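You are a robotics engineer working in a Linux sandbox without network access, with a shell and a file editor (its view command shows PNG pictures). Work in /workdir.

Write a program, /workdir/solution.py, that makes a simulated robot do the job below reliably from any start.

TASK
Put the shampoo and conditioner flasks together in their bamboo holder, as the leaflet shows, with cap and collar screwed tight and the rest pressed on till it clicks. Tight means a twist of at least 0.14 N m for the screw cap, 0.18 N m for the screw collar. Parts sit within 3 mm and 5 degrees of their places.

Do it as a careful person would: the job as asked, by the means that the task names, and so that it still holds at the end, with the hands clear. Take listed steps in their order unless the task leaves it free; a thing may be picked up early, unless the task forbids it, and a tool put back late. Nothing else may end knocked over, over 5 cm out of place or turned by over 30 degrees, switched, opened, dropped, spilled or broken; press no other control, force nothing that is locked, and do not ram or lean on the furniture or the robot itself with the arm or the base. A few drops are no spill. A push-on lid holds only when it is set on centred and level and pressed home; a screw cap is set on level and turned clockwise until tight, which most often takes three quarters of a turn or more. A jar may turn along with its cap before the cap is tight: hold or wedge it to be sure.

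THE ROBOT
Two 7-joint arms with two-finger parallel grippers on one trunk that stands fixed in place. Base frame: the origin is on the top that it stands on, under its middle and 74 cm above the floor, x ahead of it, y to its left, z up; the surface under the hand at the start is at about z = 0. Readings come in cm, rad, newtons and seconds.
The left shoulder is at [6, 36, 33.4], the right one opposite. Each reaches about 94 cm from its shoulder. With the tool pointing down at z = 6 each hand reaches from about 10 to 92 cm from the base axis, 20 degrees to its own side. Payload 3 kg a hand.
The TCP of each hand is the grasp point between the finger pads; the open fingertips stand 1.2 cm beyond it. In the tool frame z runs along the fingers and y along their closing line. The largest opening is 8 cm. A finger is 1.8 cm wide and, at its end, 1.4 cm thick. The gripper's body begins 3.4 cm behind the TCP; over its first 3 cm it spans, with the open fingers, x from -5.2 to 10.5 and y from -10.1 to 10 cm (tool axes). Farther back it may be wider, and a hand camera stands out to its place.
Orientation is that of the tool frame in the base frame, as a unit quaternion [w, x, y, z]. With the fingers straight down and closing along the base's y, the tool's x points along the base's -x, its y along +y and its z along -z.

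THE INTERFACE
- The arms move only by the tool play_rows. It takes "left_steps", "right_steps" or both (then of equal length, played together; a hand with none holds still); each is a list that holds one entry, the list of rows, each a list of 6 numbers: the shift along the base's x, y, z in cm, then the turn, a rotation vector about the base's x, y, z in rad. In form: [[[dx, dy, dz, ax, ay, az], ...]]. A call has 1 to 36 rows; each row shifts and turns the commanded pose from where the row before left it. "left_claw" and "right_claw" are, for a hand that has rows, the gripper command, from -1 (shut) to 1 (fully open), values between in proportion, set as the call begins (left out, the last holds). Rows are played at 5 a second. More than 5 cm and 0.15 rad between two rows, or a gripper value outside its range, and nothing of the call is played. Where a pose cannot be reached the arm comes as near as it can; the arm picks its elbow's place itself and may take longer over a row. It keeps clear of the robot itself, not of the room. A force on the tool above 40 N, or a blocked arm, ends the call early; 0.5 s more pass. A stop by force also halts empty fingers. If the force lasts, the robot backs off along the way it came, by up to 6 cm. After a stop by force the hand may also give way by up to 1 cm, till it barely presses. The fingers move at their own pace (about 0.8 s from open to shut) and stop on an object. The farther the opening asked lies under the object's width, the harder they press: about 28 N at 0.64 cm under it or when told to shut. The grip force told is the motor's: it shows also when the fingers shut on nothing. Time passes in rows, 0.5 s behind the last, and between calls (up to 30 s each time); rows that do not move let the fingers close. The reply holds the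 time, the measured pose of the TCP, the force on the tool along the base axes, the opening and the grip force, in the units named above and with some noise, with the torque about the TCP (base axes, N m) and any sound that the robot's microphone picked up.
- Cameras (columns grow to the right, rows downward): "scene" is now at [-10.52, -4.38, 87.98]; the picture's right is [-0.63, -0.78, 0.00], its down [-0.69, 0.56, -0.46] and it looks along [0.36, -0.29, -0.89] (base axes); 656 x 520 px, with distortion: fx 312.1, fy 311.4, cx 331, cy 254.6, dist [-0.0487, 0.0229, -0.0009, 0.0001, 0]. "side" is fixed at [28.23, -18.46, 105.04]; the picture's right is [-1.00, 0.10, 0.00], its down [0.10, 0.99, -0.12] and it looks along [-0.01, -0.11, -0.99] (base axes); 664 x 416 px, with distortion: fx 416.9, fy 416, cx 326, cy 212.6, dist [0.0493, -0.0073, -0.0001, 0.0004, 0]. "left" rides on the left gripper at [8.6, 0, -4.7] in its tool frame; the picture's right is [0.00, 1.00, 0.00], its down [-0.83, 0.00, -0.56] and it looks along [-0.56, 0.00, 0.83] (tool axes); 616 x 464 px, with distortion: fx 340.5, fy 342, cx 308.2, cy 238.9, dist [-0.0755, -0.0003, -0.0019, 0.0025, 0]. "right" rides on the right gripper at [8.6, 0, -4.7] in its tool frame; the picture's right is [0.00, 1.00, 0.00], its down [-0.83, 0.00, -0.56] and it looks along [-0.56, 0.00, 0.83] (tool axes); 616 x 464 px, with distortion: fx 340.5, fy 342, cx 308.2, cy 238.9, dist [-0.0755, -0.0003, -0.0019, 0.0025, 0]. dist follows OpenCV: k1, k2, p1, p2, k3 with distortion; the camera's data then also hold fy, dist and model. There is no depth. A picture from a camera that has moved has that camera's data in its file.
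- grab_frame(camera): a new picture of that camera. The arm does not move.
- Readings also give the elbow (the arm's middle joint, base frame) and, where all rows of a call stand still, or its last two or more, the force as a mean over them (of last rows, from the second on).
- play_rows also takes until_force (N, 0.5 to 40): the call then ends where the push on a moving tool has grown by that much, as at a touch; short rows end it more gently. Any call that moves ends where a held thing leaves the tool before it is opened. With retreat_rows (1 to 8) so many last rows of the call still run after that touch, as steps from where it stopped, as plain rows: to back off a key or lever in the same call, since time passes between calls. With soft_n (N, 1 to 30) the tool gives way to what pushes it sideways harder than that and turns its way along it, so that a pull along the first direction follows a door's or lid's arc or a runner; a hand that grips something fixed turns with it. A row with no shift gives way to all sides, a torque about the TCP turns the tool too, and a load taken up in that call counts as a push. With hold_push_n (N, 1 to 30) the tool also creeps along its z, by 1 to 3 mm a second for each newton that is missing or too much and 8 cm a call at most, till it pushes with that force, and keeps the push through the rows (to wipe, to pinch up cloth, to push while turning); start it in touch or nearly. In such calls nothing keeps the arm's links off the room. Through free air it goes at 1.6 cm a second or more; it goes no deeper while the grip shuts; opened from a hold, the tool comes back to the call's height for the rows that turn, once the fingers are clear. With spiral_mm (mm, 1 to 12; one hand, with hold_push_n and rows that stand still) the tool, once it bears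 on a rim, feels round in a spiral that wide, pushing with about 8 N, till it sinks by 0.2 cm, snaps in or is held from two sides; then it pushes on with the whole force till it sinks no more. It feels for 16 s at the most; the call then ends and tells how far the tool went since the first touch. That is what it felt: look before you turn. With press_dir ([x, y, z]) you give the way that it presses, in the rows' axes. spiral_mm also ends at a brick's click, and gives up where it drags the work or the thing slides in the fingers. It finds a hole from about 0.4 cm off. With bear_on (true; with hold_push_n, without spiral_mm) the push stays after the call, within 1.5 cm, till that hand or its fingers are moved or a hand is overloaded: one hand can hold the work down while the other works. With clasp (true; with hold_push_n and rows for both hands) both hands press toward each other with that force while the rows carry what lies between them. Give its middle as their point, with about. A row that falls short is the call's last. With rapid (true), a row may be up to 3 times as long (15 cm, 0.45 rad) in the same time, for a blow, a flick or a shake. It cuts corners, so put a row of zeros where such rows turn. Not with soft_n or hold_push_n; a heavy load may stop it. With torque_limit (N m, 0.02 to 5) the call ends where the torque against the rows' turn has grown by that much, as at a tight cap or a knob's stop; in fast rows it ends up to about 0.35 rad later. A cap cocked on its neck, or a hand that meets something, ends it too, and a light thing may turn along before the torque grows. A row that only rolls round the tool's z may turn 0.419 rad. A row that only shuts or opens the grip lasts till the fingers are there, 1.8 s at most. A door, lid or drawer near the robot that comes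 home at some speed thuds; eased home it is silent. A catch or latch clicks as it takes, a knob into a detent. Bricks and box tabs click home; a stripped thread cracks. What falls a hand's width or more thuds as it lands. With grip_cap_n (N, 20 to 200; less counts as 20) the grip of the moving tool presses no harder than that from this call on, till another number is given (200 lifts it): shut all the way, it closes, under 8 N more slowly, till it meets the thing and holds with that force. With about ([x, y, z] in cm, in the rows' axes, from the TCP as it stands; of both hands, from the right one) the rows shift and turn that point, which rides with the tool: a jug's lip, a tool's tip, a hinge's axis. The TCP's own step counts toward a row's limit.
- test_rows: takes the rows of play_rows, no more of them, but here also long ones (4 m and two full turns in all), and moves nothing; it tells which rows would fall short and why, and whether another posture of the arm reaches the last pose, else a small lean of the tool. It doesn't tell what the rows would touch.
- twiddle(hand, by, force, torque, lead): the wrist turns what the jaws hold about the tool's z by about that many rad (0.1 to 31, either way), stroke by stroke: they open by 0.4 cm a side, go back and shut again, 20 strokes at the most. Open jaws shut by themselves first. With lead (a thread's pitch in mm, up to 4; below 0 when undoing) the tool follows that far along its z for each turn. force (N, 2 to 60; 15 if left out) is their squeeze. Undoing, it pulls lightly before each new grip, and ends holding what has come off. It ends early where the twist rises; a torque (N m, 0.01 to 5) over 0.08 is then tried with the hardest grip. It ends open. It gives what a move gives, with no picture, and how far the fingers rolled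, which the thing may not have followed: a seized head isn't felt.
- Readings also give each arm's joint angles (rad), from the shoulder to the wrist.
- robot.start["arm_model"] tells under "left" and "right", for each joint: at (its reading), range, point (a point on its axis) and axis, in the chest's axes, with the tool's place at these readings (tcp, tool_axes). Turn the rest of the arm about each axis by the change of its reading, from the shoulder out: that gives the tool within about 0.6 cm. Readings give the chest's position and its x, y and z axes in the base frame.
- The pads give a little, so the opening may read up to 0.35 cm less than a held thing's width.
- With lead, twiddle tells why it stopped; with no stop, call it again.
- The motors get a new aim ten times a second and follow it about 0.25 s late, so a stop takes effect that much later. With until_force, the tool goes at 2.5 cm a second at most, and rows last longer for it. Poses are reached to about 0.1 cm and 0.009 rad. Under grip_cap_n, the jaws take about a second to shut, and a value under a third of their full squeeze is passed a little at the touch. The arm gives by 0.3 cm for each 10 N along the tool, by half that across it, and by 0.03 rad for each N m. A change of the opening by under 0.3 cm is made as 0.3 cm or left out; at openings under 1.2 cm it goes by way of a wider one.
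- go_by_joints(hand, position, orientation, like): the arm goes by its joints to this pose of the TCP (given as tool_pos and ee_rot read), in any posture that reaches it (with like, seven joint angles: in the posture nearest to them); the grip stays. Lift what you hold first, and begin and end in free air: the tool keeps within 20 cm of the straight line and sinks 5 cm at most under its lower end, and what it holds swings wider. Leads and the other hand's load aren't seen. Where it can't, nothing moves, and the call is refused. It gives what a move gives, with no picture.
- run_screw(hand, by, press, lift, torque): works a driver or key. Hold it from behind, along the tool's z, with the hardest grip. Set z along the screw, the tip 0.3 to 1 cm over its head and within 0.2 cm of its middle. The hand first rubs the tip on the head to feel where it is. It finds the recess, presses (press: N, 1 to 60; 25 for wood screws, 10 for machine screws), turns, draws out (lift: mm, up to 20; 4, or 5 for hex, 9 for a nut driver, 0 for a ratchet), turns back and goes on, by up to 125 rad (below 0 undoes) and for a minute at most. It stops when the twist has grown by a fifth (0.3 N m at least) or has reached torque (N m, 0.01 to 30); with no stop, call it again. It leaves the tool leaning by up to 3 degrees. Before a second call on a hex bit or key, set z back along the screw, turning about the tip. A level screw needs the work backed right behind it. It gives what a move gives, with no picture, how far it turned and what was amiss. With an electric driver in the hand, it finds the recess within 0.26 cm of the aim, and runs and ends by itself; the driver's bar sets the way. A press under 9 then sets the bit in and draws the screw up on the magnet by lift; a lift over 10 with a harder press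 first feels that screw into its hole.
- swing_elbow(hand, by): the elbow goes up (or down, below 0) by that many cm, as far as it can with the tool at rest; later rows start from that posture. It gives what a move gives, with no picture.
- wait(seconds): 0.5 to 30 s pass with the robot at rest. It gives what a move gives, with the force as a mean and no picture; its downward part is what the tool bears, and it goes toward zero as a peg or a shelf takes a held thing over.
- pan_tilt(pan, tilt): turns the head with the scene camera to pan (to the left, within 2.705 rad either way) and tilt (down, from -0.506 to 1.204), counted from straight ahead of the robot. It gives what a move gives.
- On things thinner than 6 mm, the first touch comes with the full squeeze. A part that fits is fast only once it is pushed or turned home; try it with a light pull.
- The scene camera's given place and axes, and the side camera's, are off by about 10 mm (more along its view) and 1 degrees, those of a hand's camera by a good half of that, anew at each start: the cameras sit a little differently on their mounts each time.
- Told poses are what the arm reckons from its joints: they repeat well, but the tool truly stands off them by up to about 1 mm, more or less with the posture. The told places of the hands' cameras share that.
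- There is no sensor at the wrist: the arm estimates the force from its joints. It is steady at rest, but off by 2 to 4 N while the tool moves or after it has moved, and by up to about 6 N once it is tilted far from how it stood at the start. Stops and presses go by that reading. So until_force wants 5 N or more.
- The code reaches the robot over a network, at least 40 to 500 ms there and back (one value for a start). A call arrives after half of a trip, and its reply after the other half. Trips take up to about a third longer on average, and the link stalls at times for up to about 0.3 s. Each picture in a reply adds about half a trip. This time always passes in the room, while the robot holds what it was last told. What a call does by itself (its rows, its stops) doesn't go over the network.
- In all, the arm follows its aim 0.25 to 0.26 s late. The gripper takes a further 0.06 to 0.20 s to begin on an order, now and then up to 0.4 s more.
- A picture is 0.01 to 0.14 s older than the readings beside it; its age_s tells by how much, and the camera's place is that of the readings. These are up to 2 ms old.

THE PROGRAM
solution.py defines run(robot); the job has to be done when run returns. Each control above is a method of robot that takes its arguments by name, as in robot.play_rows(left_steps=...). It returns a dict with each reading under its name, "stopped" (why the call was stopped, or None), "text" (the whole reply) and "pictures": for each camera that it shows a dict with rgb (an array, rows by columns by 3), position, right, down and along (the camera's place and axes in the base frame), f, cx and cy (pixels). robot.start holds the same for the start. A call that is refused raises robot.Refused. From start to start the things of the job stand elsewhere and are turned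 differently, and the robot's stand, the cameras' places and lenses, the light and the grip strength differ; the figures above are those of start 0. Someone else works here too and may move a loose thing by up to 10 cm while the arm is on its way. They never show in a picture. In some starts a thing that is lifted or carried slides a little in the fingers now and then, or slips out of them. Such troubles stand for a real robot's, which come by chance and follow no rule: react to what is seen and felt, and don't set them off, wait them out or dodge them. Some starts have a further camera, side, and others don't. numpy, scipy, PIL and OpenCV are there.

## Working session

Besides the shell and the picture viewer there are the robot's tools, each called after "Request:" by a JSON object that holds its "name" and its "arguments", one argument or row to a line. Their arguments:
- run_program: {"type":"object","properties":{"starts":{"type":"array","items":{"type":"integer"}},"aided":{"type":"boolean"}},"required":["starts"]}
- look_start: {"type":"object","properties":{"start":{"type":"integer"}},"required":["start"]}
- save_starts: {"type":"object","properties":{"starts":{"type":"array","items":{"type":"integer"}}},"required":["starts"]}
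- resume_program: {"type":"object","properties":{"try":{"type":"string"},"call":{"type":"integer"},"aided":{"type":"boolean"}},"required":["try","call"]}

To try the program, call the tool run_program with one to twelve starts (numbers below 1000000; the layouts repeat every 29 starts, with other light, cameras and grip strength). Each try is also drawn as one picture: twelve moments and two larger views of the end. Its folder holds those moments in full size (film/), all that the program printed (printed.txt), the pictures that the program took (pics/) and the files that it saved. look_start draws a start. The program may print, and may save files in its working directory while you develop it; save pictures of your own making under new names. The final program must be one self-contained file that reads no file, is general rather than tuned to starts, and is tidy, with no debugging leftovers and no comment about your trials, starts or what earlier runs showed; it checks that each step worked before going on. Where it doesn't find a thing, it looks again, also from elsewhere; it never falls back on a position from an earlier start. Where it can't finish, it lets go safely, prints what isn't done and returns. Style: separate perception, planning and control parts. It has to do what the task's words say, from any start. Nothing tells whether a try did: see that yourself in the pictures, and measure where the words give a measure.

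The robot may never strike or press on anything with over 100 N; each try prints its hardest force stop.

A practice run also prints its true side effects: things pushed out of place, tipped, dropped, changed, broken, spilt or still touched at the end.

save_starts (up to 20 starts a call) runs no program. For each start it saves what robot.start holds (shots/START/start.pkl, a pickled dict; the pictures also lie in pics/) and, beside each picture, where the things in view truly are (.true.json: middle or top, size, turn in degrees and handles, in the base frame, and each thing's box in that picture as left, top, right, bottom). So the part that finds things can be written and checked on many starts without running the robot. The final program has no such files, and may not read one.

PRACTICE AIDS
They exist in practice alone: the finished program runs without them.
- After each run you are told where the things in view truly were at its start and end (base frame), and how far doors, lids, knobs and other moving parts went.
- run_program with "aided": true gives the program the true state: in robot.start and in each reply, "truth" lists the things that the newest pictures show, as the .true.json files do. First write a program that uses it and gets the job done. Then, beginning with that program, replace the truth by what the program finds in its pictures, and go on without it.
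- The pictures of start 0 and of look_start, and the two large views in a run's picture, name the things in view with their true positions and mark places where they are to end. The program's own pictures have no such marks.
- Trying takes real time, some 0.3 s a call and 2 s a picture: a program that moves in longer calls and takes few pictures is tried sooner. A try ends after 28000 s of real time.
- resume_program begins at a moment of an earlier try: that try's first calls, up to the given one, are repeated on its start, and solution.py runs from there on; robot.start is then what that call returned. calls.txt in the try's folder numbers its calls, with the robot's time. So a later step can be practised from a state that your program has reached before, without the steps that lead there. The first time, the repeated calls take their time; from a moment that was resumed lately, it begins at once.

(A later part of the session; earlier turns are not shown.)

```bash
cd /workdir && cat dev/k_geom.py dev/k_parts.py dev/k_arm.py
```

```text
import contextlib
import copy
import math
import re
from collections import namedtuple

import cv2
import numpy as np
from scipy.optimize import least_squares
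from scipy.spatial.transform import Rotation

PI = math.pi
UP = np.array([0.0, 0.0, 1.0])
HANDS = ("left", "right")


# --------------------------------------------------------------------------
# Geometry (cm, rad; a pose is a 4 x 4 matrix)
# --------------------------------------------------------------------------

def unit(v):
    v = np.asarray(v, float)
    return v / (np.linalg.norm(v, axis=-1, keepdims=True) + 1e-12)


def pose(position=(0, 0, 0), rotation=None):
    T = np.eye(4)
    T[:3, 3] = position
    if rotation is not None:
        T[:3, :3] = rotation
    return T


def turn(rotvec):
    return Rotation.from_rotvec(rotvec).as_matrix()


def rotvec_of(R):
    return Rotation.from_matrix(R).as_rotvec()


def yawed(angle):
    return turn([0, 0, angle])


def inverse(T):
    return pose(-T[:3, :3].T @ T[:3, 3], T[:3, :3].T)


def apply(T, points):
    return np.asarray(points, float) @ T[:3, :3].T + T[:3, 3]


def shifted(T, shift):
    return pose(T[:3, 3] + shift, T[:3, :3])


def backed(T, distance):
    """The tool pose T drawn back along its own z."""
    return shifted(T, -distance * T[:3, 2])


def pose_gap(A, B):
    """Shift and turn (base axes) that take pose A to pose B."""
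    return np.r_[B[:3, 3] - A[:3, 3], rotvec_of(B[:3, :3] @ A[:3, :3].T)]


def stepped(T, gap):
    return pose(T[:3, 3] + gap[:3], turn(gap[3:]) @ T[:3, :3])


def tilt_of(T):
    return math.acos(np.clip(T[2, 2], -1, 1))


def heading_of(T):
    return math.atan2(T[1, 0], T[0, 0])


def tool_down(heading):
    """Tool orientation with the fingers down and the camera looking along heading."""
    return yawed(heading) @ np.diag([-1.0, 1.0, -1.0])


# --------------------------------------------------------------------------
# The kit: shapes, and the leaflet's steps. A thing's origin is the middle of
# its foot, z runs up its axis and x along its longer side.
# --------------------------------------------------------------------------

WHITE, TEAL, PURPLE, ORANGE, YELLOW, BAMBOO, WOOD, OTHER = range(8)
OVAL_POWER = 2.5


class Shape:
    """A round or oval body: rings (z, half length, half width, colour above) up its outside, and its bores."""

    def __init__(self, rings, top_bore=None, foot_bore=None, label_gap=0.0):
        self.rings = np.array(rings, float)
        self.top_bore, self.foot_bore, self.label_gap = top_bore, foot_bore, label_gap
        self.height = self.rings[-1, 0]
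        self.length, self.width = 2 * self.rings[:, 1].max(), 2 * self.rings[:, 2].max()
        self.round = self.length == self.width


def round_shape(colour, rings, top_bore=None, foot_bore=None):
    bores = [bore and (bore[0], bore[0], bore[1]) for bore in (top_bore, foot_bore)]
    return Shape([(z, radius, radius, colour) for z, radius in rings], *bores)


def flask_shape(colour, neck, bore):
    return Shape([(0, 2.9, 1.65, WHITE), (0.25, 3.1, 1.85, WHITE), (3.4, 3.18, 1.91, colour), (9.0, 3.31, 2.03, WHITE),
                  (12.7, 3.4, 2.1, WHITE), (12.7, 3.2, 1.93, WHITE), (13.3, 3.2, 1.93, WHITE),
                  (13.7, neck, neck, WHITE), (15.1, neck, neck, WHITE)], (bore, bore, 3.0), label_gap=0.55)


def top_shape(colour, height):
    return Shape([(0, 3.4, 2.1, colour), (height - 0.4, 3.4, 2.1, colour), (height - 0.12, 3.28, 1.98, colour),
                  (height, 3.0, 1.7, colour)], foot_bore=(3.22, 1.93, height - 0.4))


HOLDER, LEAFLET, SHAMPOO, CONDITIONER = "flask holder", "leaflet", "shampoo flask", "conditioner flask"
HOLDER_SIZE = np.array([21.0, 9.0, 4.2])
LEAFLET_SIZE = (42.0, 29.7)
LEAFLET_SHEET = pose([0, -9.65, 0], turn([-0.47, 0, 0]))     # the sheet rises along z from its lower edge

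SHAPES = {
    SHAMPOO: flask_shape(TEAL, 1.2, 0.98),
    CONDITIONER: flask_shape(PURPLE, 1.55, 1.33),
    "neck plug": round_shape(ORANGE, [(0, 0.95), (0.85, 0.95), (0.85, 1.15), (1.7, 1.15)], (0.83, 1.4)),
    "inner vial": round_shape(YELLOW, [(0, 1.27), (3.6, 1.27), (3.6, 1.53), (3.8, 1.53), (3.8, 1.25), (4.7, 1.25)],
                              (1.05, 4.4)),
    "screw cap": round_shape(TEAL, [(0, 1.47), (2.3, 1.47)], None, (1.25, 2.1)),
    "nozzle insert": round_shape(WHITE, [(0, 1.0), (0.55, 1.0), (0.55, 1.27), (0.8, 1.27), (0.8, 0.63), (2.0, 0.63)]),
    "screw collar": round_shape(PURPLE, [(0, 1.83), (1.57, 1.83), (1.7, 1.72)], (1.3, 0.3), (1.6, 1.4)),
    "oval compartment": Shape([(0, 3.4, 2.1, WHITE), (3.1, 3.4, 2.1, TEAL), (3.8, 3.4, 2.1, WHITE),
                               (4.05, 3.4, 2.1, WHITE), (4.05, 3.2, 1.93, WHITE), (5.15, 3.2, 1.93, WHITE),
                               (5.15, 0.65, 0.65, WHITE), (5.4, 0.65, 0.65, WHITE)], foot_bore=(3.22, 1.93, 3.8)),
    "tall flask top": top_shape(PURPLE, 6.4),
    "short flask top": top_shape(TEAL, 2.4),
}

# base and seat: where the part ends; grip: height of the TCP on it; twist: torque to screw it with
Step = namedtuple("Step", "name base seat fixing grip twist", defaults=(None,))
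STEPS = [
    Step(SHAMPOO, HOLDER, (-5.2, 0.45, 1.3), "set", 12.2),
    Step(CONDITIONER, HOLDER, (5.2, 0.45, 1.3), "set", 12.2),
    Step("neck plug", SHAMPOO, (0, 0, 14.2), "press", 2.15),
    Step("inner vial", CONDITIONER, (0, 0, 11.5), "press", 5.15),
    Step("screw cap", SHAMPOO, (0, 0, 13.9), "screw", 2.0, 0.20),
    Step("nozzle insert", CONDITIONER, (0, 0, 15.6), "press", 2.1),
    Step("screw collar", CONDITIONER, (0, 0, 13.9), "screw", 1.6, 0.25),
    Step("oval compartment", SHAMPOO, (0, 0, 12.75), "press", 2.8),
    Step("tall flask top", CONDITIONER, (0, 0, 12.75), "press", 4.2),
    Step("short flask top", SHAMPOO, (0, 0, 16.8), "press", 1.7),
]


def rest_poses(shape):
    """The ways a part can lie on the table, each with the middle of its axis over the origin."""
    z, radius = shape.rings[:, 0], shape.rings[:, 2]
    leans = np.linspace(-0.7, 0.7, 141)
    sag = (np.outer(np.cos(leans), radius) - np.outer(np.sin(leans), z - shape.height / 2)).max(1)
    k = 70
    while 0 < k < 140 and min(sag[k - 1], sag[k + 1]) < sag[k] - 1e-9:
        k += 1 if sag[k + 1] < sag[k - 1] else -1
    middle = pose([0, 0, -shape.height / 2])
    return {"upright": np.eye(4),
            "lying": pose([0, 0, sag[k]], turn([PI / 2 - leans[k], 0, 0])) @ middle,
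            "inverted": pose([0, 0, shape.height / 2], turn([PI, 0, 0])) @ middle}


def rest_of(T):
    return "upright" if T[2, 2] > 0.8 else "inverted" if T[2, 2] < -0.8 else "lying"


def likenesses(shape):
    """The turns about its axis after which a part looks the same."""
    return [pose(rotation=yawed(a)) for a in (np.arange(24) * PI / 12 if shape.round else (0, PI))]


def nearest_likeness(shape, T, wanted):
    """Pose T of a part, turned about its axis to the likeness nearest to the wanted pose."""
    R = T[:3, :3].T @ wanted[:3, :3]
    angle = math.atan2(R[1, 0] - R[0, 1], R[0, 0] + R[1, 1])
    return T @ pose(rotation=yawed(angle if shape.round else PI * round(angle / PI)))


def middle_of(name, T):
    return apply(T, [0, 0, (SHAPES[name].height if name in SHAPES else HOLDER_SIZE[2]) / 2])


class World:
    """What is known of the things: their poses, and which parts sit on which."""

    def __init__(self):
        self.poses, self.bases, self.lost, self.table_marks = {}, {}, set(), []

    def carried_by(self, name):
        """The parts that move along with a thing."""
        on_it = [part for part, base in self.bases.items() if base == name]
        return on_it + [upper for part in on_it for upper in self.carried_by(part)]

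    def put(self, name, T):
        if name in self.poses:
            change = T @ inverse(self.poses[name])
            for part in self.carried_by(name):
                self.poses[part] = change @ self.poses[part]
        self.poses[name] = T
        self.lost.discard(name)
        self.table_marks.append(T[:2, 3])

    def fix(self, step, T=None):
        """Notes that a step's part now sits on its base."""
        self.poses[step.name] = self.seat(step) if T is None else T
        self.bases[step.name] = step.base

    def lose(self, name, near=None):
        """Notes that a thing is no longer where it was; near is a pose to search from."""
        self.lost.add(name)
        self.bases.pop(name, None)
        if near is not None:
            self.poses[name] = pose(near[:3, 3] * [1, 1, 0])

    def missing(self, held=None):
        names = [HOLDER, LEAFLET] + [step.name for step in STEPS]
        return [name for name in names if name != held and (name in self.lost or name not in self.poses)]

    def loose(self):
        """The steps whose parts lie at known places on the table."""
        return [step for step in STEPS if step.name in self.poses and step.name not in self.bases]

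    def seat(self, step):
        return self.poses[step.base] @ pose(step.seat)

    def stack(self, step):
        """The things that a step's part is put into or over."""
        return [HOLDER] if step.base == HOLDER else [step.base] + self.carried_by(step.base)

    def free_height(self, step):
        """How far above its seat a part is clear of them."""
        tops = [2 * middle_of(name, self.poses[name])[2] - self.poses[name][2, 3]
                for name in self.stack(step) if name != step.name]
        return max(tops) - self.seat(step)[2, 3]


# --------------------------------------------------------------------------
# Planning: arm kinematics. The left arm is the mirror image of the right one.
# --------------------------------------------------------------------------

LINKS = [(0, 33.4, 0), (0, 0, -PI / 2), (0, 31.6, PI / 2), (8.25, 0, PI / 2),
         (-8.25, 38.4, -PI / 2), (0, 0, PI / 2), (8.8, 0, PI / 2)]   # a, d, alpha
JOINT_SIGN = np.array([1, 1, 1, -1, 1, -1, 1.0])
JOINT_ZERO = np.array([0, 0, 0, 0, 0, PI, PI / 4])
JOINT_LOW = np.array([-2.862, -1.728, -2.862, 0.105, -2.862, -0.576, -3.648])
JOINT_HIGH = np.array([2.862, 1.728, 2.862, 2.95, 2.862, 3.124, 2.077])
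ARM_BASE = pose([6, -36, 0])
WRIST_TO_TCP = pose([0, 0, 20.71], yawed(3 * PI / 4))
MIRROR = np.diag([1.0, -1, 1, 1])


def link_step(index, angle):
    a, d, alpha = LINKS[index]
    ca, sa, c, s = math.cos(alpha), math.sin(alpha), np.cos(angle), np.sin(angle)
    T = np.zeros(np.shape(angle) + (4, 4))
    T[..., 0, 0], T[..., 0, 1], T[..., 0, 3] = c, -s, a
    T[..., 1, 0], T[..., 1, 1], T[..., 1, 2], T[..., 1, 3] = s * ca, c * ca, -sa, -sa * d
    T[..., 2, 0], T[..., 2, 1], T[..., 2, 2], T[..., 2, 3] = s * sa, c * sa, ca, ca * d
    T[..., 3, 3] = 1
    return T


def link_frames(hand, joints):
    """Frames (n, 9, 4, 4) of the base, the seven links and the tool for n postures."""
    angles = np.atleast_2d(joints) * JOINT_SIGN + JOINT_ZERO
    frames = [np.broadcast_to(ARM_BASE, (len(angles), 4, 4))]
    for i in range(7):
        frames.append(frames[-1] @ link_step(i, angles[:, i]))
    frames.append(frames[-1] @ WRIST_TO_TCP)
    frames = np.stack(frames, 1)
    if hand == "left":
        frames = MIRROR @ frames
        frames[:, 8] = frames[:, 8] @ MIRROR
    return frames


def tool_at(hand, joints):
    return link_frames(hand, joints)[0, 8]


def foot_of(hand):
    return (MIRROR @ ARM_BASE if hand == "left" else ARM_BASE)[:3, 3]


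def joint_room(joints):
    return np.minimum(joints - JOINT_LOW, JOINT_HIGH - joints).min(-1)


def postures(hand, T, step=0.06):
    """Postures (n, 7) that put the tool at T, sampled along the arm's spare freedom."""
    if hand == "left":
        T = MIRROR @ T @ MIRROR
    q7 = np.tile(np.arange(-2.84, 2.85, step), 2)
    branch = np.repeat([1.0, -1.0], len(q7) // 2)
    F6 = inverse(ARM_BASE) @ T @ inverse(WRIST_TO_TCP) @ np.linalg.inv(link_step(6, q7))
    R6 = F6[:, :3, :3]
    v = np.einsum("nji,nj->ni", R6, [0, 0, LINKS[0][1]] - F6[:, :3, 3])
    upper, fore, offset = LINKS[2][1], LINKS[4][1], LINKS[3][0]
    l1, l2 = math.hypot(upper, offset), math.hypot(fore, offset)
    with np.errstate(invalid="ignore", divide="ignore"):
        inner = np.arccos((l1 ** 2 + l2 ** 2 - (v ** 2).sum(1)) / (2 * l1 * l2))
        q4 = inner - PI - math.atan2(offset, upper) - math.atan2(offset, fore)
        sx = offset - offset * np.cos(q4) - upper * np.sin(q4)
        sz = -fore + offset * np.sin(q4) - upper * np.cos(q4)
        q6 = np.arctan2(v[:, 0], v[:, 1]) + branch * np.arccos(sz / np.hypot(v[:, 0], v[:, 1]))
        q6 = (q6 + 1) % (2 * PI) - 1
        q5 = np.arctan2(v[:, 2] / sx, (v[:, 0] * np.cos(q6) - v[:, 1] * np.sin(q6)) / sx)
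    ok = np.isfinite(q5)
    q4, q5, q6, q7 = q4[ok], q5[ok], q6[ok], q7[ok]
    R3 = R6[ok] @ (link_step(3, q4) @ link_step(4, q5) @ link_step(5, q6))[:, :3, :3].transpose(0, 2, 1)
    found = []
    for s in (1, -1):
        found.append(np.c_[np.arctan2(s * R3[:, 1, 2], s * R3[:, 0, 2]), s * np.arccos(np.clip(R3[:, 2, 2], -1, 1)),
                           np.arctan2(s * R3[:, 2, 1], -s * R3[:, 2, 0]), q4, q5, q6, q7])
    joints = (np.vstack(found) - JOINT_ZERO) * JOINT_SIGN
    return joints[joint_room(joints) > 0]


def follow(hand, joints, target, spacing=2.0):
    """Postures along the tool's straight way to target, or None where the joints give out."""
    start = tool_at(hand, joints)
    gap = pose_gap(start, target)
    count = max(1, math.ceil(max(np.linalg.norm(gap[:3]) / spacing, np.linalg.norm(gap[3:]) / 0.12)))
    sign = JOINT_SIGN * (-1 if hand == "left" else 1)
    weight = np.r_[np.full(3, 0.03), np.ones(3)]
    way, q = [], np.array(joints, float)
    for k in range(1, count + 1):
        goal = stepped(start, gap * k / count)
        for _ in range(8):
            frames = link_frames(hand, q)[0]
            error = pose_gap(frames[8], goal) * weight
            if np.abs(error).max() < 2e-3:
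                break
            axes = frames[1:8, :3, 2] * sign[:, None]
            J = np.c_[np.cross(axes, frames[8, :3, 3] - frames[1:8, :3, 3]), axes].T * weight[:, None]
            room = np.minimum(q - JOINT_LOW, JOINT_HIGH - q)
            ease = np.clip(room / 0.25, 0.05, 1) ** 2
            q = q + ease * (J.T @ np.linalg.solve((J * ease) @ J.T + 1e-4 * np.eye(6), error))
        else:
            return None
        if joint_room(q) < 0.02:
            return None
        way.append(q)
    return np.array(way)
```

```bash
cd /workdir && cat dev/k_coll.py
```

```text
# --------------------------------------------------------------------------
# Planning: free space. The robot is a set of spheres, things are rounded boxes.
# --------------------------------------------------------------------------

ARM_SPHERES = np.array([   # link, x, y, z, radius
    (1, 0, 0, -18, 5.9), (1, 0, 0, -14, 5.9), (1, 0, -1, -9.5, 6), (1, 0, -3, -4, 6.3),
    (1, 0, -7.5, 0, 6), (2, 0, 0, 2, 6), (2, 0, 0, 7.5, 6), (2, 0, -6, 3, 6), (2, 0, -12, 0, 6), (2, 0, -17, 0, 6),
    (3, 0, 0, -10, 6), (3, 0, 0, -6, 5), (3, 8, 6, 0, 5.5), (3, 8, 2, 0, 5.5),
    (4, 0, 0, 2, 5.5), (4, 0, 0, 6, 5.5), (4, -8, 6, 0, 5.5), (4, -8, 9.5, 0, 6),
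    (5, 0, 0, -22, 6), (5, 0, 5, -18, 5), (5, 0, 8, -14, 3.3), (5, 0, 9, -9, 3.5), (5, 0, 9.5, -5, 3.7),
    (5, 0, 7.5, 0, 5.8), (5, 0, 4.5, 0, 5.5), (6, 0, 0, 0, 5), (6, 8.5, -1, 0, 5), (6, 8, 3.5, 0, 5.2),
    (7, 0, 0, 7, 4.8), (7, 3, 3, 8, 3), (7, 5, 5, 8.5, 2.6)], float)
SPHERE_LINK = ARM_SPHERES[:, 0].astype(int)
TRUNK = SPHERE_LINK <= 2
FOREARM = SPHERE_LINK >= 5
FINGER_REACH = 1.2      # fingertips beyond the TCP
PALM_DEPTH = 3.4        # gripper body behind the TCP
WIDEST = 8.0
FINGER_SPHERES = 16
CAMERA_PLACE = np.array([8.6, 0, -4.7])
CAMERA_SIGHT = unit([-0.56, 0, 0.83])


def spheres_in(low, high, radius):
    """Spheres (n, 4) that fill a box."""
    axes = []
    for a, b in zip(low, high):
        count = math.ceil((b - a - 2 * radius) / (1.3 * radius) - 1e-6) + 1
        axes.append(np.linspace(a + radius, b - radius, count) if count > 1 else [(a + b) / 2])
    centres = np.stack(np.meshgrid(*axes, indexing="ij"), -1).reshape(-1, 3)
    return np.c_[centres, np.full(len(centres), radius)]


HAND_SPHERES = np.vstack([
    spheres_in((-2.1, -10.3, -6.0), (2.1, 10.3, -PALM_DEPTH), 1.3),
    spheres_in((-3.1, -10.4, -11.0), (3.1, 10.4, -4.8), 3.1),
    spheres_in((-5.4, -2.1, -7.9), (-3.0, 2.1, -3.6), 1.2),
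    [(9.2, 0, -5.6, 1.9), (6.6, 0, -7.2, 1.3), (4.4, 0, -8.6, 1.3)]])


def tool_spheres(opening, load=None):
    """Spheres of the gripper, and of what it carries, in the tool frame."""
    half = opening / 2
    fingers = [(x, side * (half + y), z, r) for side in (-1, 1) for x in (-0.3, 0.3)
               for y, z, r in ((0.7, 0.5, 0.7), (0.8, -0.5, 0.8), (1.4, -1.6, 0.8), (1.8, -2.8, 0.9))]
    return np.vstack([fingers, HAND_SPHERES] + ([] if load is None else [load]))


def placed_spheres(frames, spheres):
    return spheres[:, :3] @ frames[..., :3, :3].swapaxes(-1, -2) + frames[..., None, :3, 3]


def arm_spheres(frames):
    local = np.c_[ARM_SPHERES[:, 1:4], np.ones(len(ARM_SPHERES))]
    return np.einsum("nsij,sj->nsi", frames[:, SPHERE_LINK, :3, :], local)


class Solid:
    """A box whose edges along its z are rounded."""

    def __init__(self, T, half, corner=0.0):
        self.T, self.corner = T, corner
        self.half = np.array(half, float) - [corner, corner, 0]

    def distance(self, points):
        d = np.abs((points - self.T[:3, 3]) @ self.T[:3, :3]) - self.half
        x, y, z = d[..., 0], d[..., 1], d[..., 2]
        flat = np.hypot(np.maximum(x, 0), np.maximum(y, 0)) + np.minimum(np.maximum(x, y), 0) - self.corner
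        return np.hypot(np.maximum(flat, 0), np.maximum(z, 0)) + np.minimum(np.maximum(flat, z), 0)


CAMERA_MAST = [Solid(pose([0, 0, 4]), (5, 5, 4.5), 5), Solid(pose([-1.7, 0, 9.85]), (8.7, 2.8, 1), 0.6),
               Solid(pose([-7, 0, 46], turn([0, -0.16, 0])), (3, 2.7, 37), 1),
               Solid(pose([-10, 0, 86]), (11, 11, 9), 11)]
ARM_FEET = [Solid(pose([x, y, half[2]]), half, corner) for y in (-36, 36) for x, half, corner in (
    (6, (9.85, 9.85, 8), 9.85), (-0.8, (8.7, 9.6, 0.9), 2), (-0.8, (8, 9, 5.5), 3))]


class Space:
    """What one hand has to keep clear of: the table, things, the mast and the other arm."""

    def __init__(self, hand, solids, other_joints=None):
        self.hand, self.solids, self.other = hand, solids + CAMERA_MAST + ARM_FEET, None
        if other_joints is not None:
            frames = link_frames(other_hand(hand), other_joints)
            tool = np.array([(0, y, -6, 6.0) for y in (-6, 0, 6)] + [(7, 0, -5, 4.5), (0, 0, 0, 6)])
            self.other = np.vstack([np.c_[arm_spheres(frames)[0], ARM_SPHERES[:, 4]],
                                    np.c_[placed_spheres(frames[0, 8], tool), tool[:, 3]]])

    @staticmethod
    def gap(centres, radii, solids, fingers=0):
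        """Clearance of sets of spheres; the first few, the fingers, may come close to the table."""
        heights = centres[..., 2] - radii
        heights[..., :fingers] += np.where(heights[..., :fingers] > 0.2, 2.0, 0.0)
        gap = heights.min(-1)
        low, high = centres.reshape(-1, 3).min(0), centres.reshape(-1, 3).max(0)
        for solid in solids:
            if solid.distance((low + high) / 2) < np.linalg.norm(high - low) / 2 + radii.max() + 5:
                gap = np.minimum(gap, (solid.distance(centres) - radii).min(-1))
        return gap

    def tool_gap(self, poses, tool):
        """Clearance of the tool alone at each pose."""
        return self.gap(placed_spheres(poses, tool), tool[:, 3], self.solids, FINGER_SPHERES)

    def arm_gap(self, joints):
        """Clearance of the arm's links in each posture, less a margin for their coarse model."""
        frames = link_frames(self.hand, joints)
        centres, radii = arm_spheres(frames), ARM_SPHERES[:, 4]
        gap = self.gap(centres[:, ~TRUNK], radii[~TRUNK], self.solids) - 0.7
        tool = np.array([(0, y, -7, 3.5) for y in (-7, -3.5, 0, 3.5, 7)] + [(9.2, 0, -5.6, 1.9), (0, 0, -1, 3)])
        outer = np.concatenate([centres[:, FOREARM], placed_spheres(frames[:, 8], tool)], 1)
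        outer_radii = np.r_[radii[FOREARM], tool[:, 3]]
        apart = np.linalg.norm(outer[:, :, None] - centres[:, None, TRUNK], axis=-1)
        gap = np.minimum(gap, (apart - outer_radii[:, None] - radii[TRUNK]).min((1, 2)) - 1.0)
        if self.other is not None:
            moving = np.concatenate([centres[:, ~TRUNK], outer[:, -len(tool):]], 1)
            apart = np.linalg.norm(moving[:, :, None] - self.other[:, :3], axis=-1)
            moving_radii = np.r_[radii[~TRUNK], tool[:, 3]]
            gap = np.minimum(gap, (apart - moving_radii[:, None] - self.other[:, 3]).min((1, 2)) - 1.3)
        return gap

    def full_gap(self, joints, tool):
        return np.minimum(self.arm_gap(joints), self.tool_gap(link_frames(self.hand, joints)[:, 8], tool))


def other_hand(hand):
    return "right" if hand == "left" else "left"


EASY_POSTURE = np.array([0.2, 0.0, 0.0, 2.1, 0.0, 1.1, -0.785])
POSTURE_WEIGHT = np.array([0.1, 0.15, 0.45, 0.05, 0.25, 0.05, 0.03])


def posture_cost(joints):
    """How awkward postures are: far from the easy one, or near a joint's end."""
    room = np.minimum(joints - JOINT_LOW, JOINT_HIGH - joints)
    return ((joints - EASY_POSTURE) ** 2) @ POSTURE_WEIGHT + (np.maximum(0, 1 - room / 0.45) ** 2).sum(-1) * 3


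def best_postures(space, T, count=1, near=None):
    """The easiest clear postures for a tool pose, with their costs."""
    joints = postures(space.hand, T)
    joints = joints[joint_room(joints) > 0.09]
    cost = posture_cost(joints)
    if near is not None:
        cost = cost + 0.15 * ((joints - near) ** 2).sum(-1)
    order = np.argsort(cost)
    for batch in (order[:48:2], order[48::4]):
        if len(batch):
            gap = space.arm_gap(joints[batch])
            total = cost[batch] + np.maximum(0, 3 - gap) * 0.3
            ranked = [(total[i], joints[batch[i]]) for i in np.argsort(total) if gap[i] > 0.3]
            if ranked:
                return ranked[:count]
    return []


def plan_route(space, start, goal, tool, margin=2.5):
    """Postures that lead from start to goal by straight moves of the joints, or None."""
    ends = np.array([start, goal])
    end_gap = np.minimum(space.full_gap(ends, tool) - 0.25, margin)
    end_place = link_frames(space.hand, ends)[:, 8, :3, 3]

    def clear(a, b):
        way = np.linspace(a, b, max(3, int(np.abs(a - b).max() / 0.035)))
        for part in (way[2::5], way):
            places = link_frames(space.hand, part)[:, 8, :3, 3]
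            away = np.linalg.norm(places[:, None] - end_place, axis=-1)
            if (space.full_gap(part, tool) < np.minimum((end_gap + 0.12 * away).min(1), margin)).any():
                return False
        return True

    if clear(start, goal):
        return [goal]
    random = np.random.default_rng(0)
    trees = [[(start, None)], [(goal, None)]]
    for attempt in range(400):
        grown, other = trees[attempt % 2], trees[1 - attempt % 2]
        share = random.uniform(0, 0.6)
        aim = (1 - share) * grown[0][0] + share * other[0][0] + random.normal(0, 0.1 + attempt / 500, 7)
        aim[[1, 3]] -= random.uniform(0, 0.5, 2)
        aim = np.clip(aim, JOINT_LOW + 0.15, JOINT_HIGH - 0.15)
        if not 12 < tool_at(space.hand, aim)[2, 3] < 60:
            continue
        parent = min(grown, key=lambda node: np.linalg.norm(node[0] - aim))
        if not clear(parent[0], aim):
            continue
        grown.append((aim, parent))
        partner = min(other, key=lambda node: np.linalg.norm(node[0] - aim))
        if clear(aim, partner[0]):
            halves = []
            for node in (grown[-1], partner) if attempt % 2 == 0 else (partner, grown[-1]):
                halves.append([])
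                while node is not None:
                    halves[-1].append(node[0])
                    node = node[1]
            way, route = halves[0][::-1] + halves[1], [0]
            while route[-1] < len(way) - 1:
                route.append(next(k for k in range(len(way) - 1, route[-1], -1)
                                  if k == route[-1] + 1 or clear(way[route[-1]], way[k])))
            return [way[k] for k in route[1:]]
    return None
```

```bash
cd /workdir && cat dev/k_plan.py
```

```text
# --------------------------------------------------------------------------
# Planning: grasps, views, and which hand takes a part where
# --------------------------------------------------------------------------

APPROACH = 9.0      # a part is looked at from this far before it is grasped
HOVER = 3.0         # gap under a held part while its place is looked at
LIFT = 10.0
UNKNOWN_HEIGHT = 16.0   # nothing but the leaflet stands taller on the table
OUT_OF_REACH = 100.0
HOLDER_SHIFTS = (4.0, 7.0)
READY = {"wall": np.array([1.0, -0.6, 0, 2.2, 0, 1.45, -0.8]), "room": np.array([-0.2, -0.4, 0, 2.1, 0, 1.4, -0.8])}
PARKED = {"wall": np.array([0.9, -0.75, 0, 1.6, 0, 2.2, -0.8]), "room": np.array([-2.0, -0.3, 0, 2.1, 0, 1.4, -0.8])}

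Grasp = namedtuple("Grasp", "tool span opening cost")       # tool: its pose in the part's frame
Reach = namedtuple("Reach", "cost tool posture")            # posture: where the straight way to the tool pose begins
Transfer = namedtuple("Transfer", "cost name hand grasp pick spot")     # spot: a stop on the table, or None

HOLDER_GRASPS = [      # by the web between the pockets, or by an end wall
    Grasp(pose([x, 0.45, 3.4], yawed(heading) @ turn([0, lean, 0]) @ tool_down(0)), span, span + 1.4, abs(x) / 5 + abs(lean))
    for x, span in ((0, 4.2), (9.4, 2.2), (-9.4, 2.2)) for heading in (PI / 2, -PI / 2) for lean in (0, 0.25, -0.25)]


def cheapest(options):
    return min(filter(None, options), key=lambda option: option.cost, default=None)


def solids_of(name, T):
    if name == HOLDER:
        return [Solid(T @ pose([0, 0, HOLDER_SIZE[2] / 2]), HOLDER_SIZE / 2)]
    if name == LEAFLET:
        width, height = LEAFLET_SIZE
        return [Solid(T @ LEAFLET_SHEET @ pose([0, 7, height / 2]), (width / 2 + 1, 7.6, height / 2 + 1))]
    shape = SHAPES[name]
    z, a, b = shape.rings[:, :3].T
    shoulder = shape.height if shape.round else z[a > b].max()
    solids = [Solid(T @ pose([0, 0, shoulder / 2]), (a.max(), b.max(), shoulder / 2), 0.9 * b.max())]
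    if shoulder < shape.height:
        solids.append(Solid(T @ pose([0, 0, shape.height / 2]), (a[-1], a[-1], shape.height / 2), a[-1]))
    return solids


def load_spheres(name, held):
    shape = SHAPES[name]
    half = np.array([shape.length / 2, shape.width / 2, 0])
    spheres = spheres_in(-half, half + [0, 0, shape.height], min(shape.width, shape.height) / 2)
    return np.c_[apply(held, spheres[:, :3]), spheres[:, 3] * 1.25]


def lifted(tool):
    """Where the tool goes with a part that it has taken: up, and partly back the way it came."""
    return shifted(tool, LIFT * unit(UP - tool[:3, 2]))


def grasp_at(name, tool, span, cost):
    """The grasp at a tool pose, drawn back till the palm clears the part; a list of one, or none."""
    for back in (0, 0.4, 0.8):
        centres = placed_spheres(backed(tool, back), HAND_SPHERES)
        if min((solid.distance(centres) - HAND_SPHERES[:, 3]).min() for solid in solids_of(name, np.eye(4))) > 0.25:
            return [Grasp(backed(tool, back), span, min(WIDEST, span + 1.5), cost + back)]
    return []


def fitting_grasps(step):
    """Grasps with which a part can be put on its seat: from above, and slanted for an oval one."""
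    shape, found = SHAPES[step.name], []
    if shape.round:
        return grasp_at(step.name, pose([0, 0, step.grip], tool_down(0)), shape.width, 0)
    for across, span in ((0, shape.width), (PI / 2, shape.length)):
        for pitch in np.radians([0, 20, -20, 35, -35, 48, -48, 65, -65, 88]):
            tool = pose([0, 0, step.grip], yawed(across) @ turn([0, pitch, 0]) @ tool_down(0))
            cost = (0.5 + 0.5 * abs(pitch) if pitch else 0) + (0.5 if across else 0)
            found += grasp_at(step.name, tool, span, cost)
    return sorted(found, key=lambda grasp: grasp.cost)


def table_grasps(name, rest, fine):
    """Grasps for moving a part about on the table; fine adds awkward ones for a part that is hemmed in."""
    shape, found = SHAPES[name], []
    resting = rest_poses(shape)[rest]
    if rest == "lying":
        axis = middle_of(name, resting)[2]
        offsets = (0, 2.5, -2.5) if shape.height > WIDEST else (0,)
        holds = [(PI / 2 + half, shape.length, offset, max(1.6, axis + 0.6), 0.5 + abs(offset) / 3)
                 for half in (0, PI) for offset in offsets]
        holds += [(half, shape.height, 0, axis + 1.3, 2.5) for half in (0, PI) if not shape.round]
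    else:
        spans = [(0, shape.width)] + ([] if shape.round else [(PI / 2, shape.length)])
        depths = [(1.8, 0.5)] + ([(0.7, 2.5), (0, 3.5)] if fine and shape.round else [])
        holds = [(heading, span, 0, max(1.7, shape.height - depth - (0 if shape.round else shape.height / 12)), cost)
                 for heading, span in spans for depth, cost in depths]
    leans = np.radians(np.arange(-72, 73, 6) if fine else [0, 15, -15, 27, -27, 42, -42, 48])
    skews = (0, 0.14, -0.14, 0.28, -0.28) if fine and not shape.round else (0,)
    for heading, span, offset, height, cost in holds:
        for skew in skews:
            chord = span / math.cos(skew) + 1.8 * abs(math.tan(skew))
            for lean in leans if chord < WIDEST - 0.35 else []:
                aside = offset + min(0.6, 1.5 * abs(lean)) * np.sign(lean)
                tool = pose(rotation=yawed(heading + skew)) @ pose([aside, 0, height], turn([0, lean, 0]) @ tool_down(0))
                found += grasp_at(name, inverse(resting) @ tool, chord, cost + 0.7 * abs(lean) + 8 * abs(skew))
    return sorted(found, key=lambda grasp: grasp.cost)


class Planner:
    """Chooses among hands, grasps and postures, with the idle arm parked."""

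    def __init__(self, world):
        self.world = world
        leaflet = world.poses[LEAFLET]
        back = leaflet[:3, 1]
        feet = {hand: foot_of(hand) for hand in HANDS}
        inner = max(HANDS, key=lambda hand: feet[hand] @ back)
        self.sides = {inner: "wall", other_hand(inner): "room"}
        behind, beside = leaflet[:3, 3] + 13 * back, feet[inner] + 25 * back
        along = unit(behind - beside)
        normal = unit(back - (back @ along) * along)
        self.wall = Solid(pose(behind + 50 * normal, np.c_[along, normal, UP]), (300, 50, 300))
        self.anchors = [foot[:2] for foot in feet.values()] + list(apply(leaflet, [(-21, -9, 0), (21, -9, 0)])[:, :2])

    def parked(self, hand, work=None):
        """An idle arm's posture; it turns its back on work that comes near its foot, and leans away."""
        x, y = (np.inf, 0) if work is None else (work - foot_of(hand))[:2]
        if self.sides[hand] == "wall" or math.hypot(x, y) > 27:
            return PARKED[self.sides[hand]]
        away = math.atan2(y if hand == "right" else -y, x) - PI
        return np.array([min((-2.7, -2.1, -1.5), key=lambda q: abs(q - away)), 0.5, 0, 1.5, 0, 1.2, -0.8])

    def ready(self, hand):
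        return READY[self.sides[hand]]

    def solids(self, without=()):
        things = [solid for name, T in self.world.poses.items() if name not in without for solid in solids_of(name, T)]
        return things + [self.wall]

    def unknown_solids(self):
        """Where things may stand that have not been found yet."""
        heights = [SHAPES[name].height if name in SHAPES else HOLDER_SIZE[2] for name in self.world.missing() if name != LEAFLET]
        return [Solid(pose([50, 0, 0]), (50, 90, min(UNKNOWN_HEIGHT, max(heights) + 1)))] if heights else []

    def space(self, hand, without=(), work=None):
        return Space(hand, self.solids(without), self.parked(other_hand(hand), work))

    def reach(self, space, choices, tool, ways, near=None, bound=np.inf):
        """The easiest of some tool poses. ways(T) gives the poses that straight moves lead from or to."""
        best, choices = None, np.array([T for T in choices if abs(T[2, 1]) < 0.25 and T[2, 2] < 0.1])
        for T in choices[space.tool_gap(choices, tool) > 0.35] if len(choices) else []:
            ends = ways(T)
            swept = np.array([T] + [stepped(T, pose_gap(T, end) * share) for end in ends for share in (.2, .45, .7, 1)])
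            gap = space.tool_gap(swept, tool).min()
            if gap < 0.35:
                continue
            for cost, joints in best_postures(space, T, 2, near):
                cost += 0.8 * max(0, 2 - gap)
                if cost >= (bound if best is None else best.cost):
                    break
                paths = [follow(space.hand, joints, end) for end in ends]
                if all(path is not None and space.arm_gap(path).min() > 0.3 for path in paths):
                    best = Reach(cost, T, paths[0][-1])
                    break
        return best

    def pick(self, hand, name, grasp, T, bound=np.inf):
        choices = [T @ like @ grasp.tool for like in likenesses(SHAPES[name])]
        return self.reach(self.space(hand, [name], T[:3, 3]), choices, tool_spheres(grasp.opening),
                          lambda tool: [backed(tool, APPROACH), lifted(tool)], bound=bound)

    def set_down(self, hand, name, grasp, spot):
        choices = [spot @ like @ grasp.tool for like in likenesses(SHAPES[name])]
        return self.reach(self.space(hand, [name]), choices, tool_spheres(grasp.opening),
                          lambda tool: [shifted(tool, 6 * UP), backed(tool, APPROACH)])

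    def place(self, hand, step, grasp):
        seat, rise = self.world.seat(step), self.world.free_height(step) + HOVER
        choices = [seat @ like @ grasp.tool for like in likenesses(SHAPES[step.name])]

        def ways(tool):
            strokes = [tool @ pose(rotation=yawed(a)) for a in (-1.3, 1.3)] if step.fixing == "screw" else []
            return [shifted(tool, rise * UP), backed(tool, APPROACH)] + strokes

        without = [step.name] + ([] if step.base == HOLDER else self.world.stack(step))
        return self.reach(self.space(hand, without, seat[:3, 3]), choices, tool_spheres(grasp.opening), ways)

    def press(self, hand, step, near=None):
        """The pose in which the shut fingertips touch the top of a seated part."""
        top = self.world.seat(step) @ pose([0, 0, SHAPES[step.name].height + FINGER_REACH])
        choices = [top @ pose(rotation=tool_down(a)) for a in np.arange(12) * PI / 6]
        return self.reach(self.space(hand, self.world.stack(step) + [step.name], top[:3, 3]), choices, tool_spheres(0),
                          lambda tool: [backed(tool, APPROACH)], near)

    def direct(self, step, T, active, places):
        """The best way to bring a part from pose T straight to its seat. places keeps what is worked out."""
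        best = None
        for hand in sorted(HANDS, key=lambda hand: hand != active):
            for index, grasp in enumerate(fitting_grasps(step)):
                cost = grasp.cost + (0 if hand == active else 1.2)
                bound = np.inf if best is None else best.cost
                if cost >= bound or places.get((hand, index), True) is None:
                    continue
                pick = self.pick(hand, step.name, grasp, T, bound - cost)
                if pick is None:
                    continue
                if (hand, index) not in places:
                    places[hand, index] = self.place(hand, step, grasp)
                if places[hand, index] is not None and cost + pick.cost + places[hand, index].cost < bound:
                    best = Transfer(cost + pick.cost + places[hand, index].cost, step.name, hand, grasp, pick, None)
        return best

    def on_table(self, points):
        """Whether points lie among places where things have been seen to stand."""
        hull = cv2.convexHull(np.array(self.anchors + self.world.table_marks, np.float32))
        return np.array([cv2.pointPolygonTest(hull, (float(x), float(y)), False) > 0 for x, y in points[:, :2]])

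    def free_spots(self, name):
        """Bare places on the table that are easy for both hands, the best first."""
        points = np.array([(x, y, 4.0) for x in range(10, 70, 2) for y in range(-60, 61, 2)])
        points = points[self.on_table(points)]
        solids = self.solids([name]) + CAMERA_MAST + ARM_FEET
        room = np.min([solid.distance(points - lower * UP) for solid in solids for lower in (0, 3)], 0)
        room -= max(SHAPES[name].length, SHAPES[name].height) / 2
        cost = np.maximum(0, 8 - room)
        for hand in HANDS:
            away = np.linalg.norm((points - foot_of(hand))[:, :2], axis=1)
            cost += 0.4 * np.maximum(0, np.abs(away - 50) - 12)
        spots = []
        for i in np.argsort(cost):
            if room[i] > 2 and all(np.linalg.norm(points[i, :2] - spot[:2]) > 7 for spot in spots):
                spots.append(points[i] * [1, 1, 0])
        return spots[:4]

    def table_picks(self, step, active, enough=12):
        """Ways to pick a part up, the easiest first: (cost, hand, grasp, reach)."""
        name, T, picks = step.name, self.world.poses[step.name], []
        for fine in (False, True):
            grasps = table_grasps(name, rest_of(T), fine) + ([] if fine else fitting_grasps(step))
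            for grasp in sorted(grasps, key=lambda grasp: grasp.cost):
                for hand in HANDS:
                    pick = self.pick(hand, name, grasp, T) if len(picks) < enough else None
                    if pick is not None:
                        picks.append((pick.cost + grasp.cost + (0 if hand == active else 1.2), hand, grasp, pick))
            if picks:
                break
            enough = min(enough, 4)
        return sorted(picks, key=lambda entry: entry[0])

    def ways_down(self, hand, name, grasp, points, rests):
        """The ways to set a held part down at some points, the easiest first: (reach, pose of the part)."""
        shape, found = SHAPES[name], []
        for rest in rests:
            resting = rest_poses(shape)[rest]
            for point in points:
                for k in range(12 if rest == "lying" else 1 if shape.round else 6):
                    spot = pose(point, yawed(k * PI / 6)) @ resting
                    found.append((self.set_down(hand, name, grasp, spot), spot))
        return sorted((way for way in found if way[0]), key=lambda way: way[0].cost)

    def put_down(self, hand, name, grasp, spot=None):
        """A pose on the table for a held part, the given one if it will do, and the reach for it."""
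        reach = None if spot is None else self.set_down(hand, name, grasp, spot)
        if reach is not None:
            return spot, reach
        for rest in ("upright", "lying", "inverted"):
            for reach, spot in self.ways_down(hand, name, grasp, self.free_spots(name), [rest]):
                return spot, reach
        raise Failure(f"there is no place to put the {name} down")

    def relay(self, step, active, places=None):
        """The best way to move a part to a bare spot; given places, to one from which it can be fitted."""
        name, now, best = step.name, rest_of(self.world.poses[step.name]), None
        points, onward = self.free_spots(name), {}
        for cost, hand, grasp, pick in self.table_picks(step, active)[:5]:
            for rest in ("upright",) if now == "upright" else ("upright", "lying"):
                for down, spot in self.ways_down(hand, name, grasp, points, [rest])[:3]:
                    total, key = cost + down.cost, (hand, spot.tobytes())
                    if best is not None and total + 1 > best.cost:
                        break
                    if places is not None:
                        if key not in onward:
                            onward[key] = self.direct(step, spot, hand, places)
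                        if onward[key] is None and now != "inverted":
                            continue
                        total += onward[key].cost if onward[key] else 20
                    if best is None or total < best.cost:
                        best = Transfer(total, name, hand, grasp, pick, spot)
        return best

    def make_way(self, step, active):
        """A move that brings a hemmed-in part into the open, or else a loose neighbour that is in the way."""
        relay, trial, tried = self.relay(step, active), self.after(()), []
        if relay is not None:
            return relay
        middle = middle_of(step.name, self.world.poses[step.name])
        loose = [other for other in self.world.loose() if other != step]
        for other in sorted(loose, key=lambda other: np.linalg.norm(self.world.poses[other.name][:3, 3] - middle))[:4]:
            del trial.world.poses[other.name]
            tried.append(other)
            if trial.table_picks(step, active, 1):
                return next(filter(None, (self.relay(blocker, active) for blocker in tried[::-1])), None)
        return None

    def transfer(self, step, active):
        """How to get a part on its way: straight to its seat if that is easy, else by way of the table."""
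        places = {}
        options = [self.direct(step, self.world.poses[step.name], active, places)]
        if options[0] is None or options[0].cost > 6:
            relay = self.relay(step, active, places)
            options.append(relay and relay._replace(cost=relay.cost + 1))
        best = cheapest(options)
        if best is None and any(self.place(hand, step, grasp) for hand in HANDS for grasp in fitting_grasps(step)):
            return self.make_way(step, active)
        return best

    def after(self, steps):
        """A planner for the state in which these steps are done."""
        planner = copy.deepcopy(self)
        for step in steps:
            planner.world.fix(step)
        return planner

    def early_move(self, active):
        """A move that is needed before the flasks go in, lest a seat or a part be out of reach later; or None."""
        if self.seats_cost() >= OUT_OF_REACH:
            return self.holder_shift(active)
        for index, step in enumerate(STEPS):
            if step.name in self.world.poses and not self.after(STEPS[:index]).table_picks(step, active, 1):
                move = self.make_way(step, active) or self.holder_shift(active, step)
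                if move is not None:
                    return move
        return None

    def seats_cost(self):
        """How awkward the round parts' seats are to reach."""
        planner, total = self.after(()), 0
        for step in STEPS:
            if SHAPES[step.name].round:
                reaches = [planner.place(hand, step, fitting_grasps(step)[0]) for hand in HANDS]
                total += min((reach.cost for reach in reaches if reach), default=OUT_OF_REACH)
            planner.world.fix(step)
        return total

    def holder_shift(self, active, hemmed=None):
        """The least shift of the empty holder that leaves the seats and a hemmed-in part in reach, or what clears its way."""
        holder, options = self.world.poses[HOLDER], []
        outline = apply(holder, spheres_in(HOLDER_SIZE * [-0.5, -0.5, 0], HOLDER_SIZE * [0.5, 0.5, 1], 1.0)[:, :3])

        def bars(solids, shift):
            gaps = np.array([[solid.distance(outline + share * shift).min() for share in (0, 0.5, 1)] for solid in solids])
            return (gaps[:, 1:] < np.minimum(gaps[:, :1], 1.8)).any()

        for distance in HOLDER_SHIFTS:
            for heading in np.arange(12) * PI / 6:
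                shift, trial = distance * yawed(heading)[:, 0], self.after(())
                trial.world.put(HOLDER, shifted(holder, shift))
                if bars(solids_of(LEAFLET, self.world.poses[LEAFLET]) + CAMERA_MAST + ARM_FEET, shift) or (
                        hemmed and not trial.table_picks(hemmed, None, 1)):
                    continue
                blockers = [step for step in self.world.loose() if bars(solids_of(step.name, self.world.poses[step.name]), shift)]
                options.append((trial.seats_cost() + 10 * len(blockers), shift, blockers))
            for cost, shift, blockers in sorted(options, key=lambda option: option[0]):
                move = cost < OUT_OF_REACH and (self.relay(blockers[0], active) if blockers else self.holder_pick(shift))
                if move:
                    return move
        return None

    def holder_pick(self, shift):
        holder, options = self.world.poses[HOLDER], []
        for hand in HANDS:
            for grasp in HOLDER_GRASPS:
                pick = self.reach(
                    self.space(hand, [HOLDER], holder[:3, 3]), [holder @ grasp.tool], tool_spheres(grasp.opening),
                    lambda tool: [backed(tool, APPROACH), shifted(tool, shift), backed(shifted(tool, shift), APPROACH)])
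                options.append(pick and Transfer(pick.cost + grasp.cost, HOLDER, hand, grasp, pick, shifted(holder, shift)))
        return cheapest(options)

    def view(self, hand, target, distance, tool, used, near):
        """A posture whose camera looks at a point, from another side than the used tool poses did."""
        things = self.solids(self.world.lost) + CAMERA_MAST + ARM_FEET
        space, best = Space(hand, self.solids() + self.unknown_solids(), self.parked(other_hand(hand))), None
        for pitch in (0.0, 0.3, 0.55, -0.25):
            for heading in np.arange(12) * PI / 6:
                R = yawed(heading) @ turn([0, pitch, 0]) @ tool_down(0)
                T = pose(target - R @ (CAMERA_PLACE + distance * CAMERA_SIGHT), R)
                sight = np.linspace(apply(T, CAMERA_PLACE), target, 12)[:-2]
                if space.tool_gap(T[None], tool)[0] < 2.5:
                    continue
                hidden = min(solid.distance(sight).min() for solid in things) < 0.5
                sameness = sum(max(0, T[:3, 1] @ other[:3, 1] + 0.6) ** 2 for other in used[-4:])
                for cost, joints in best_postures(space, T, 1, near):
                    cost += 1.5 * sameness + 0.5 * abs(pitch) + 6 * hidden
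                    if best is None or cost < best.cost:
                        best = Reach(cost, T, joints)
        return best

    def search_spot(self, name, seen):
        """The next point to look at for a missing thing, and from how far. seen lists (point, view) of earlier looks."""
        known = self.world.poses.get(name, self.world.poses.get(HOLDER))
        middle = np.array([30.0, 0, 0]) if known is None else known[:3, 3] * [1, 1, 0]
        points = np.array([(x, y, 1.0) for x in range(-2, 76, 3) for y in range(-69, 70, 3)])
        points = points[np.min([solid.distance(points) for solid in self.solids(self.world.lost) + ARM_FEET], 0) > 0.5]
        chance = np.exp(-np.linalg.norm(points - middle, axis=1) / (12 if name in self.world.lost else 25))
        for point, view in seen:
            chance *= np.where(np.linalg.norm(points - point, axis=1) < 8, 0.5, 1)
            if view is not None:
                chance *= 1 - 0.95 * view.coverage(points)
        gain = (np.linalg.norm(points[:, None] - points, axis=-1) < 14) @ chance
        return points[gain.argmax()], 36 if len(seen) < 8 else 28
```

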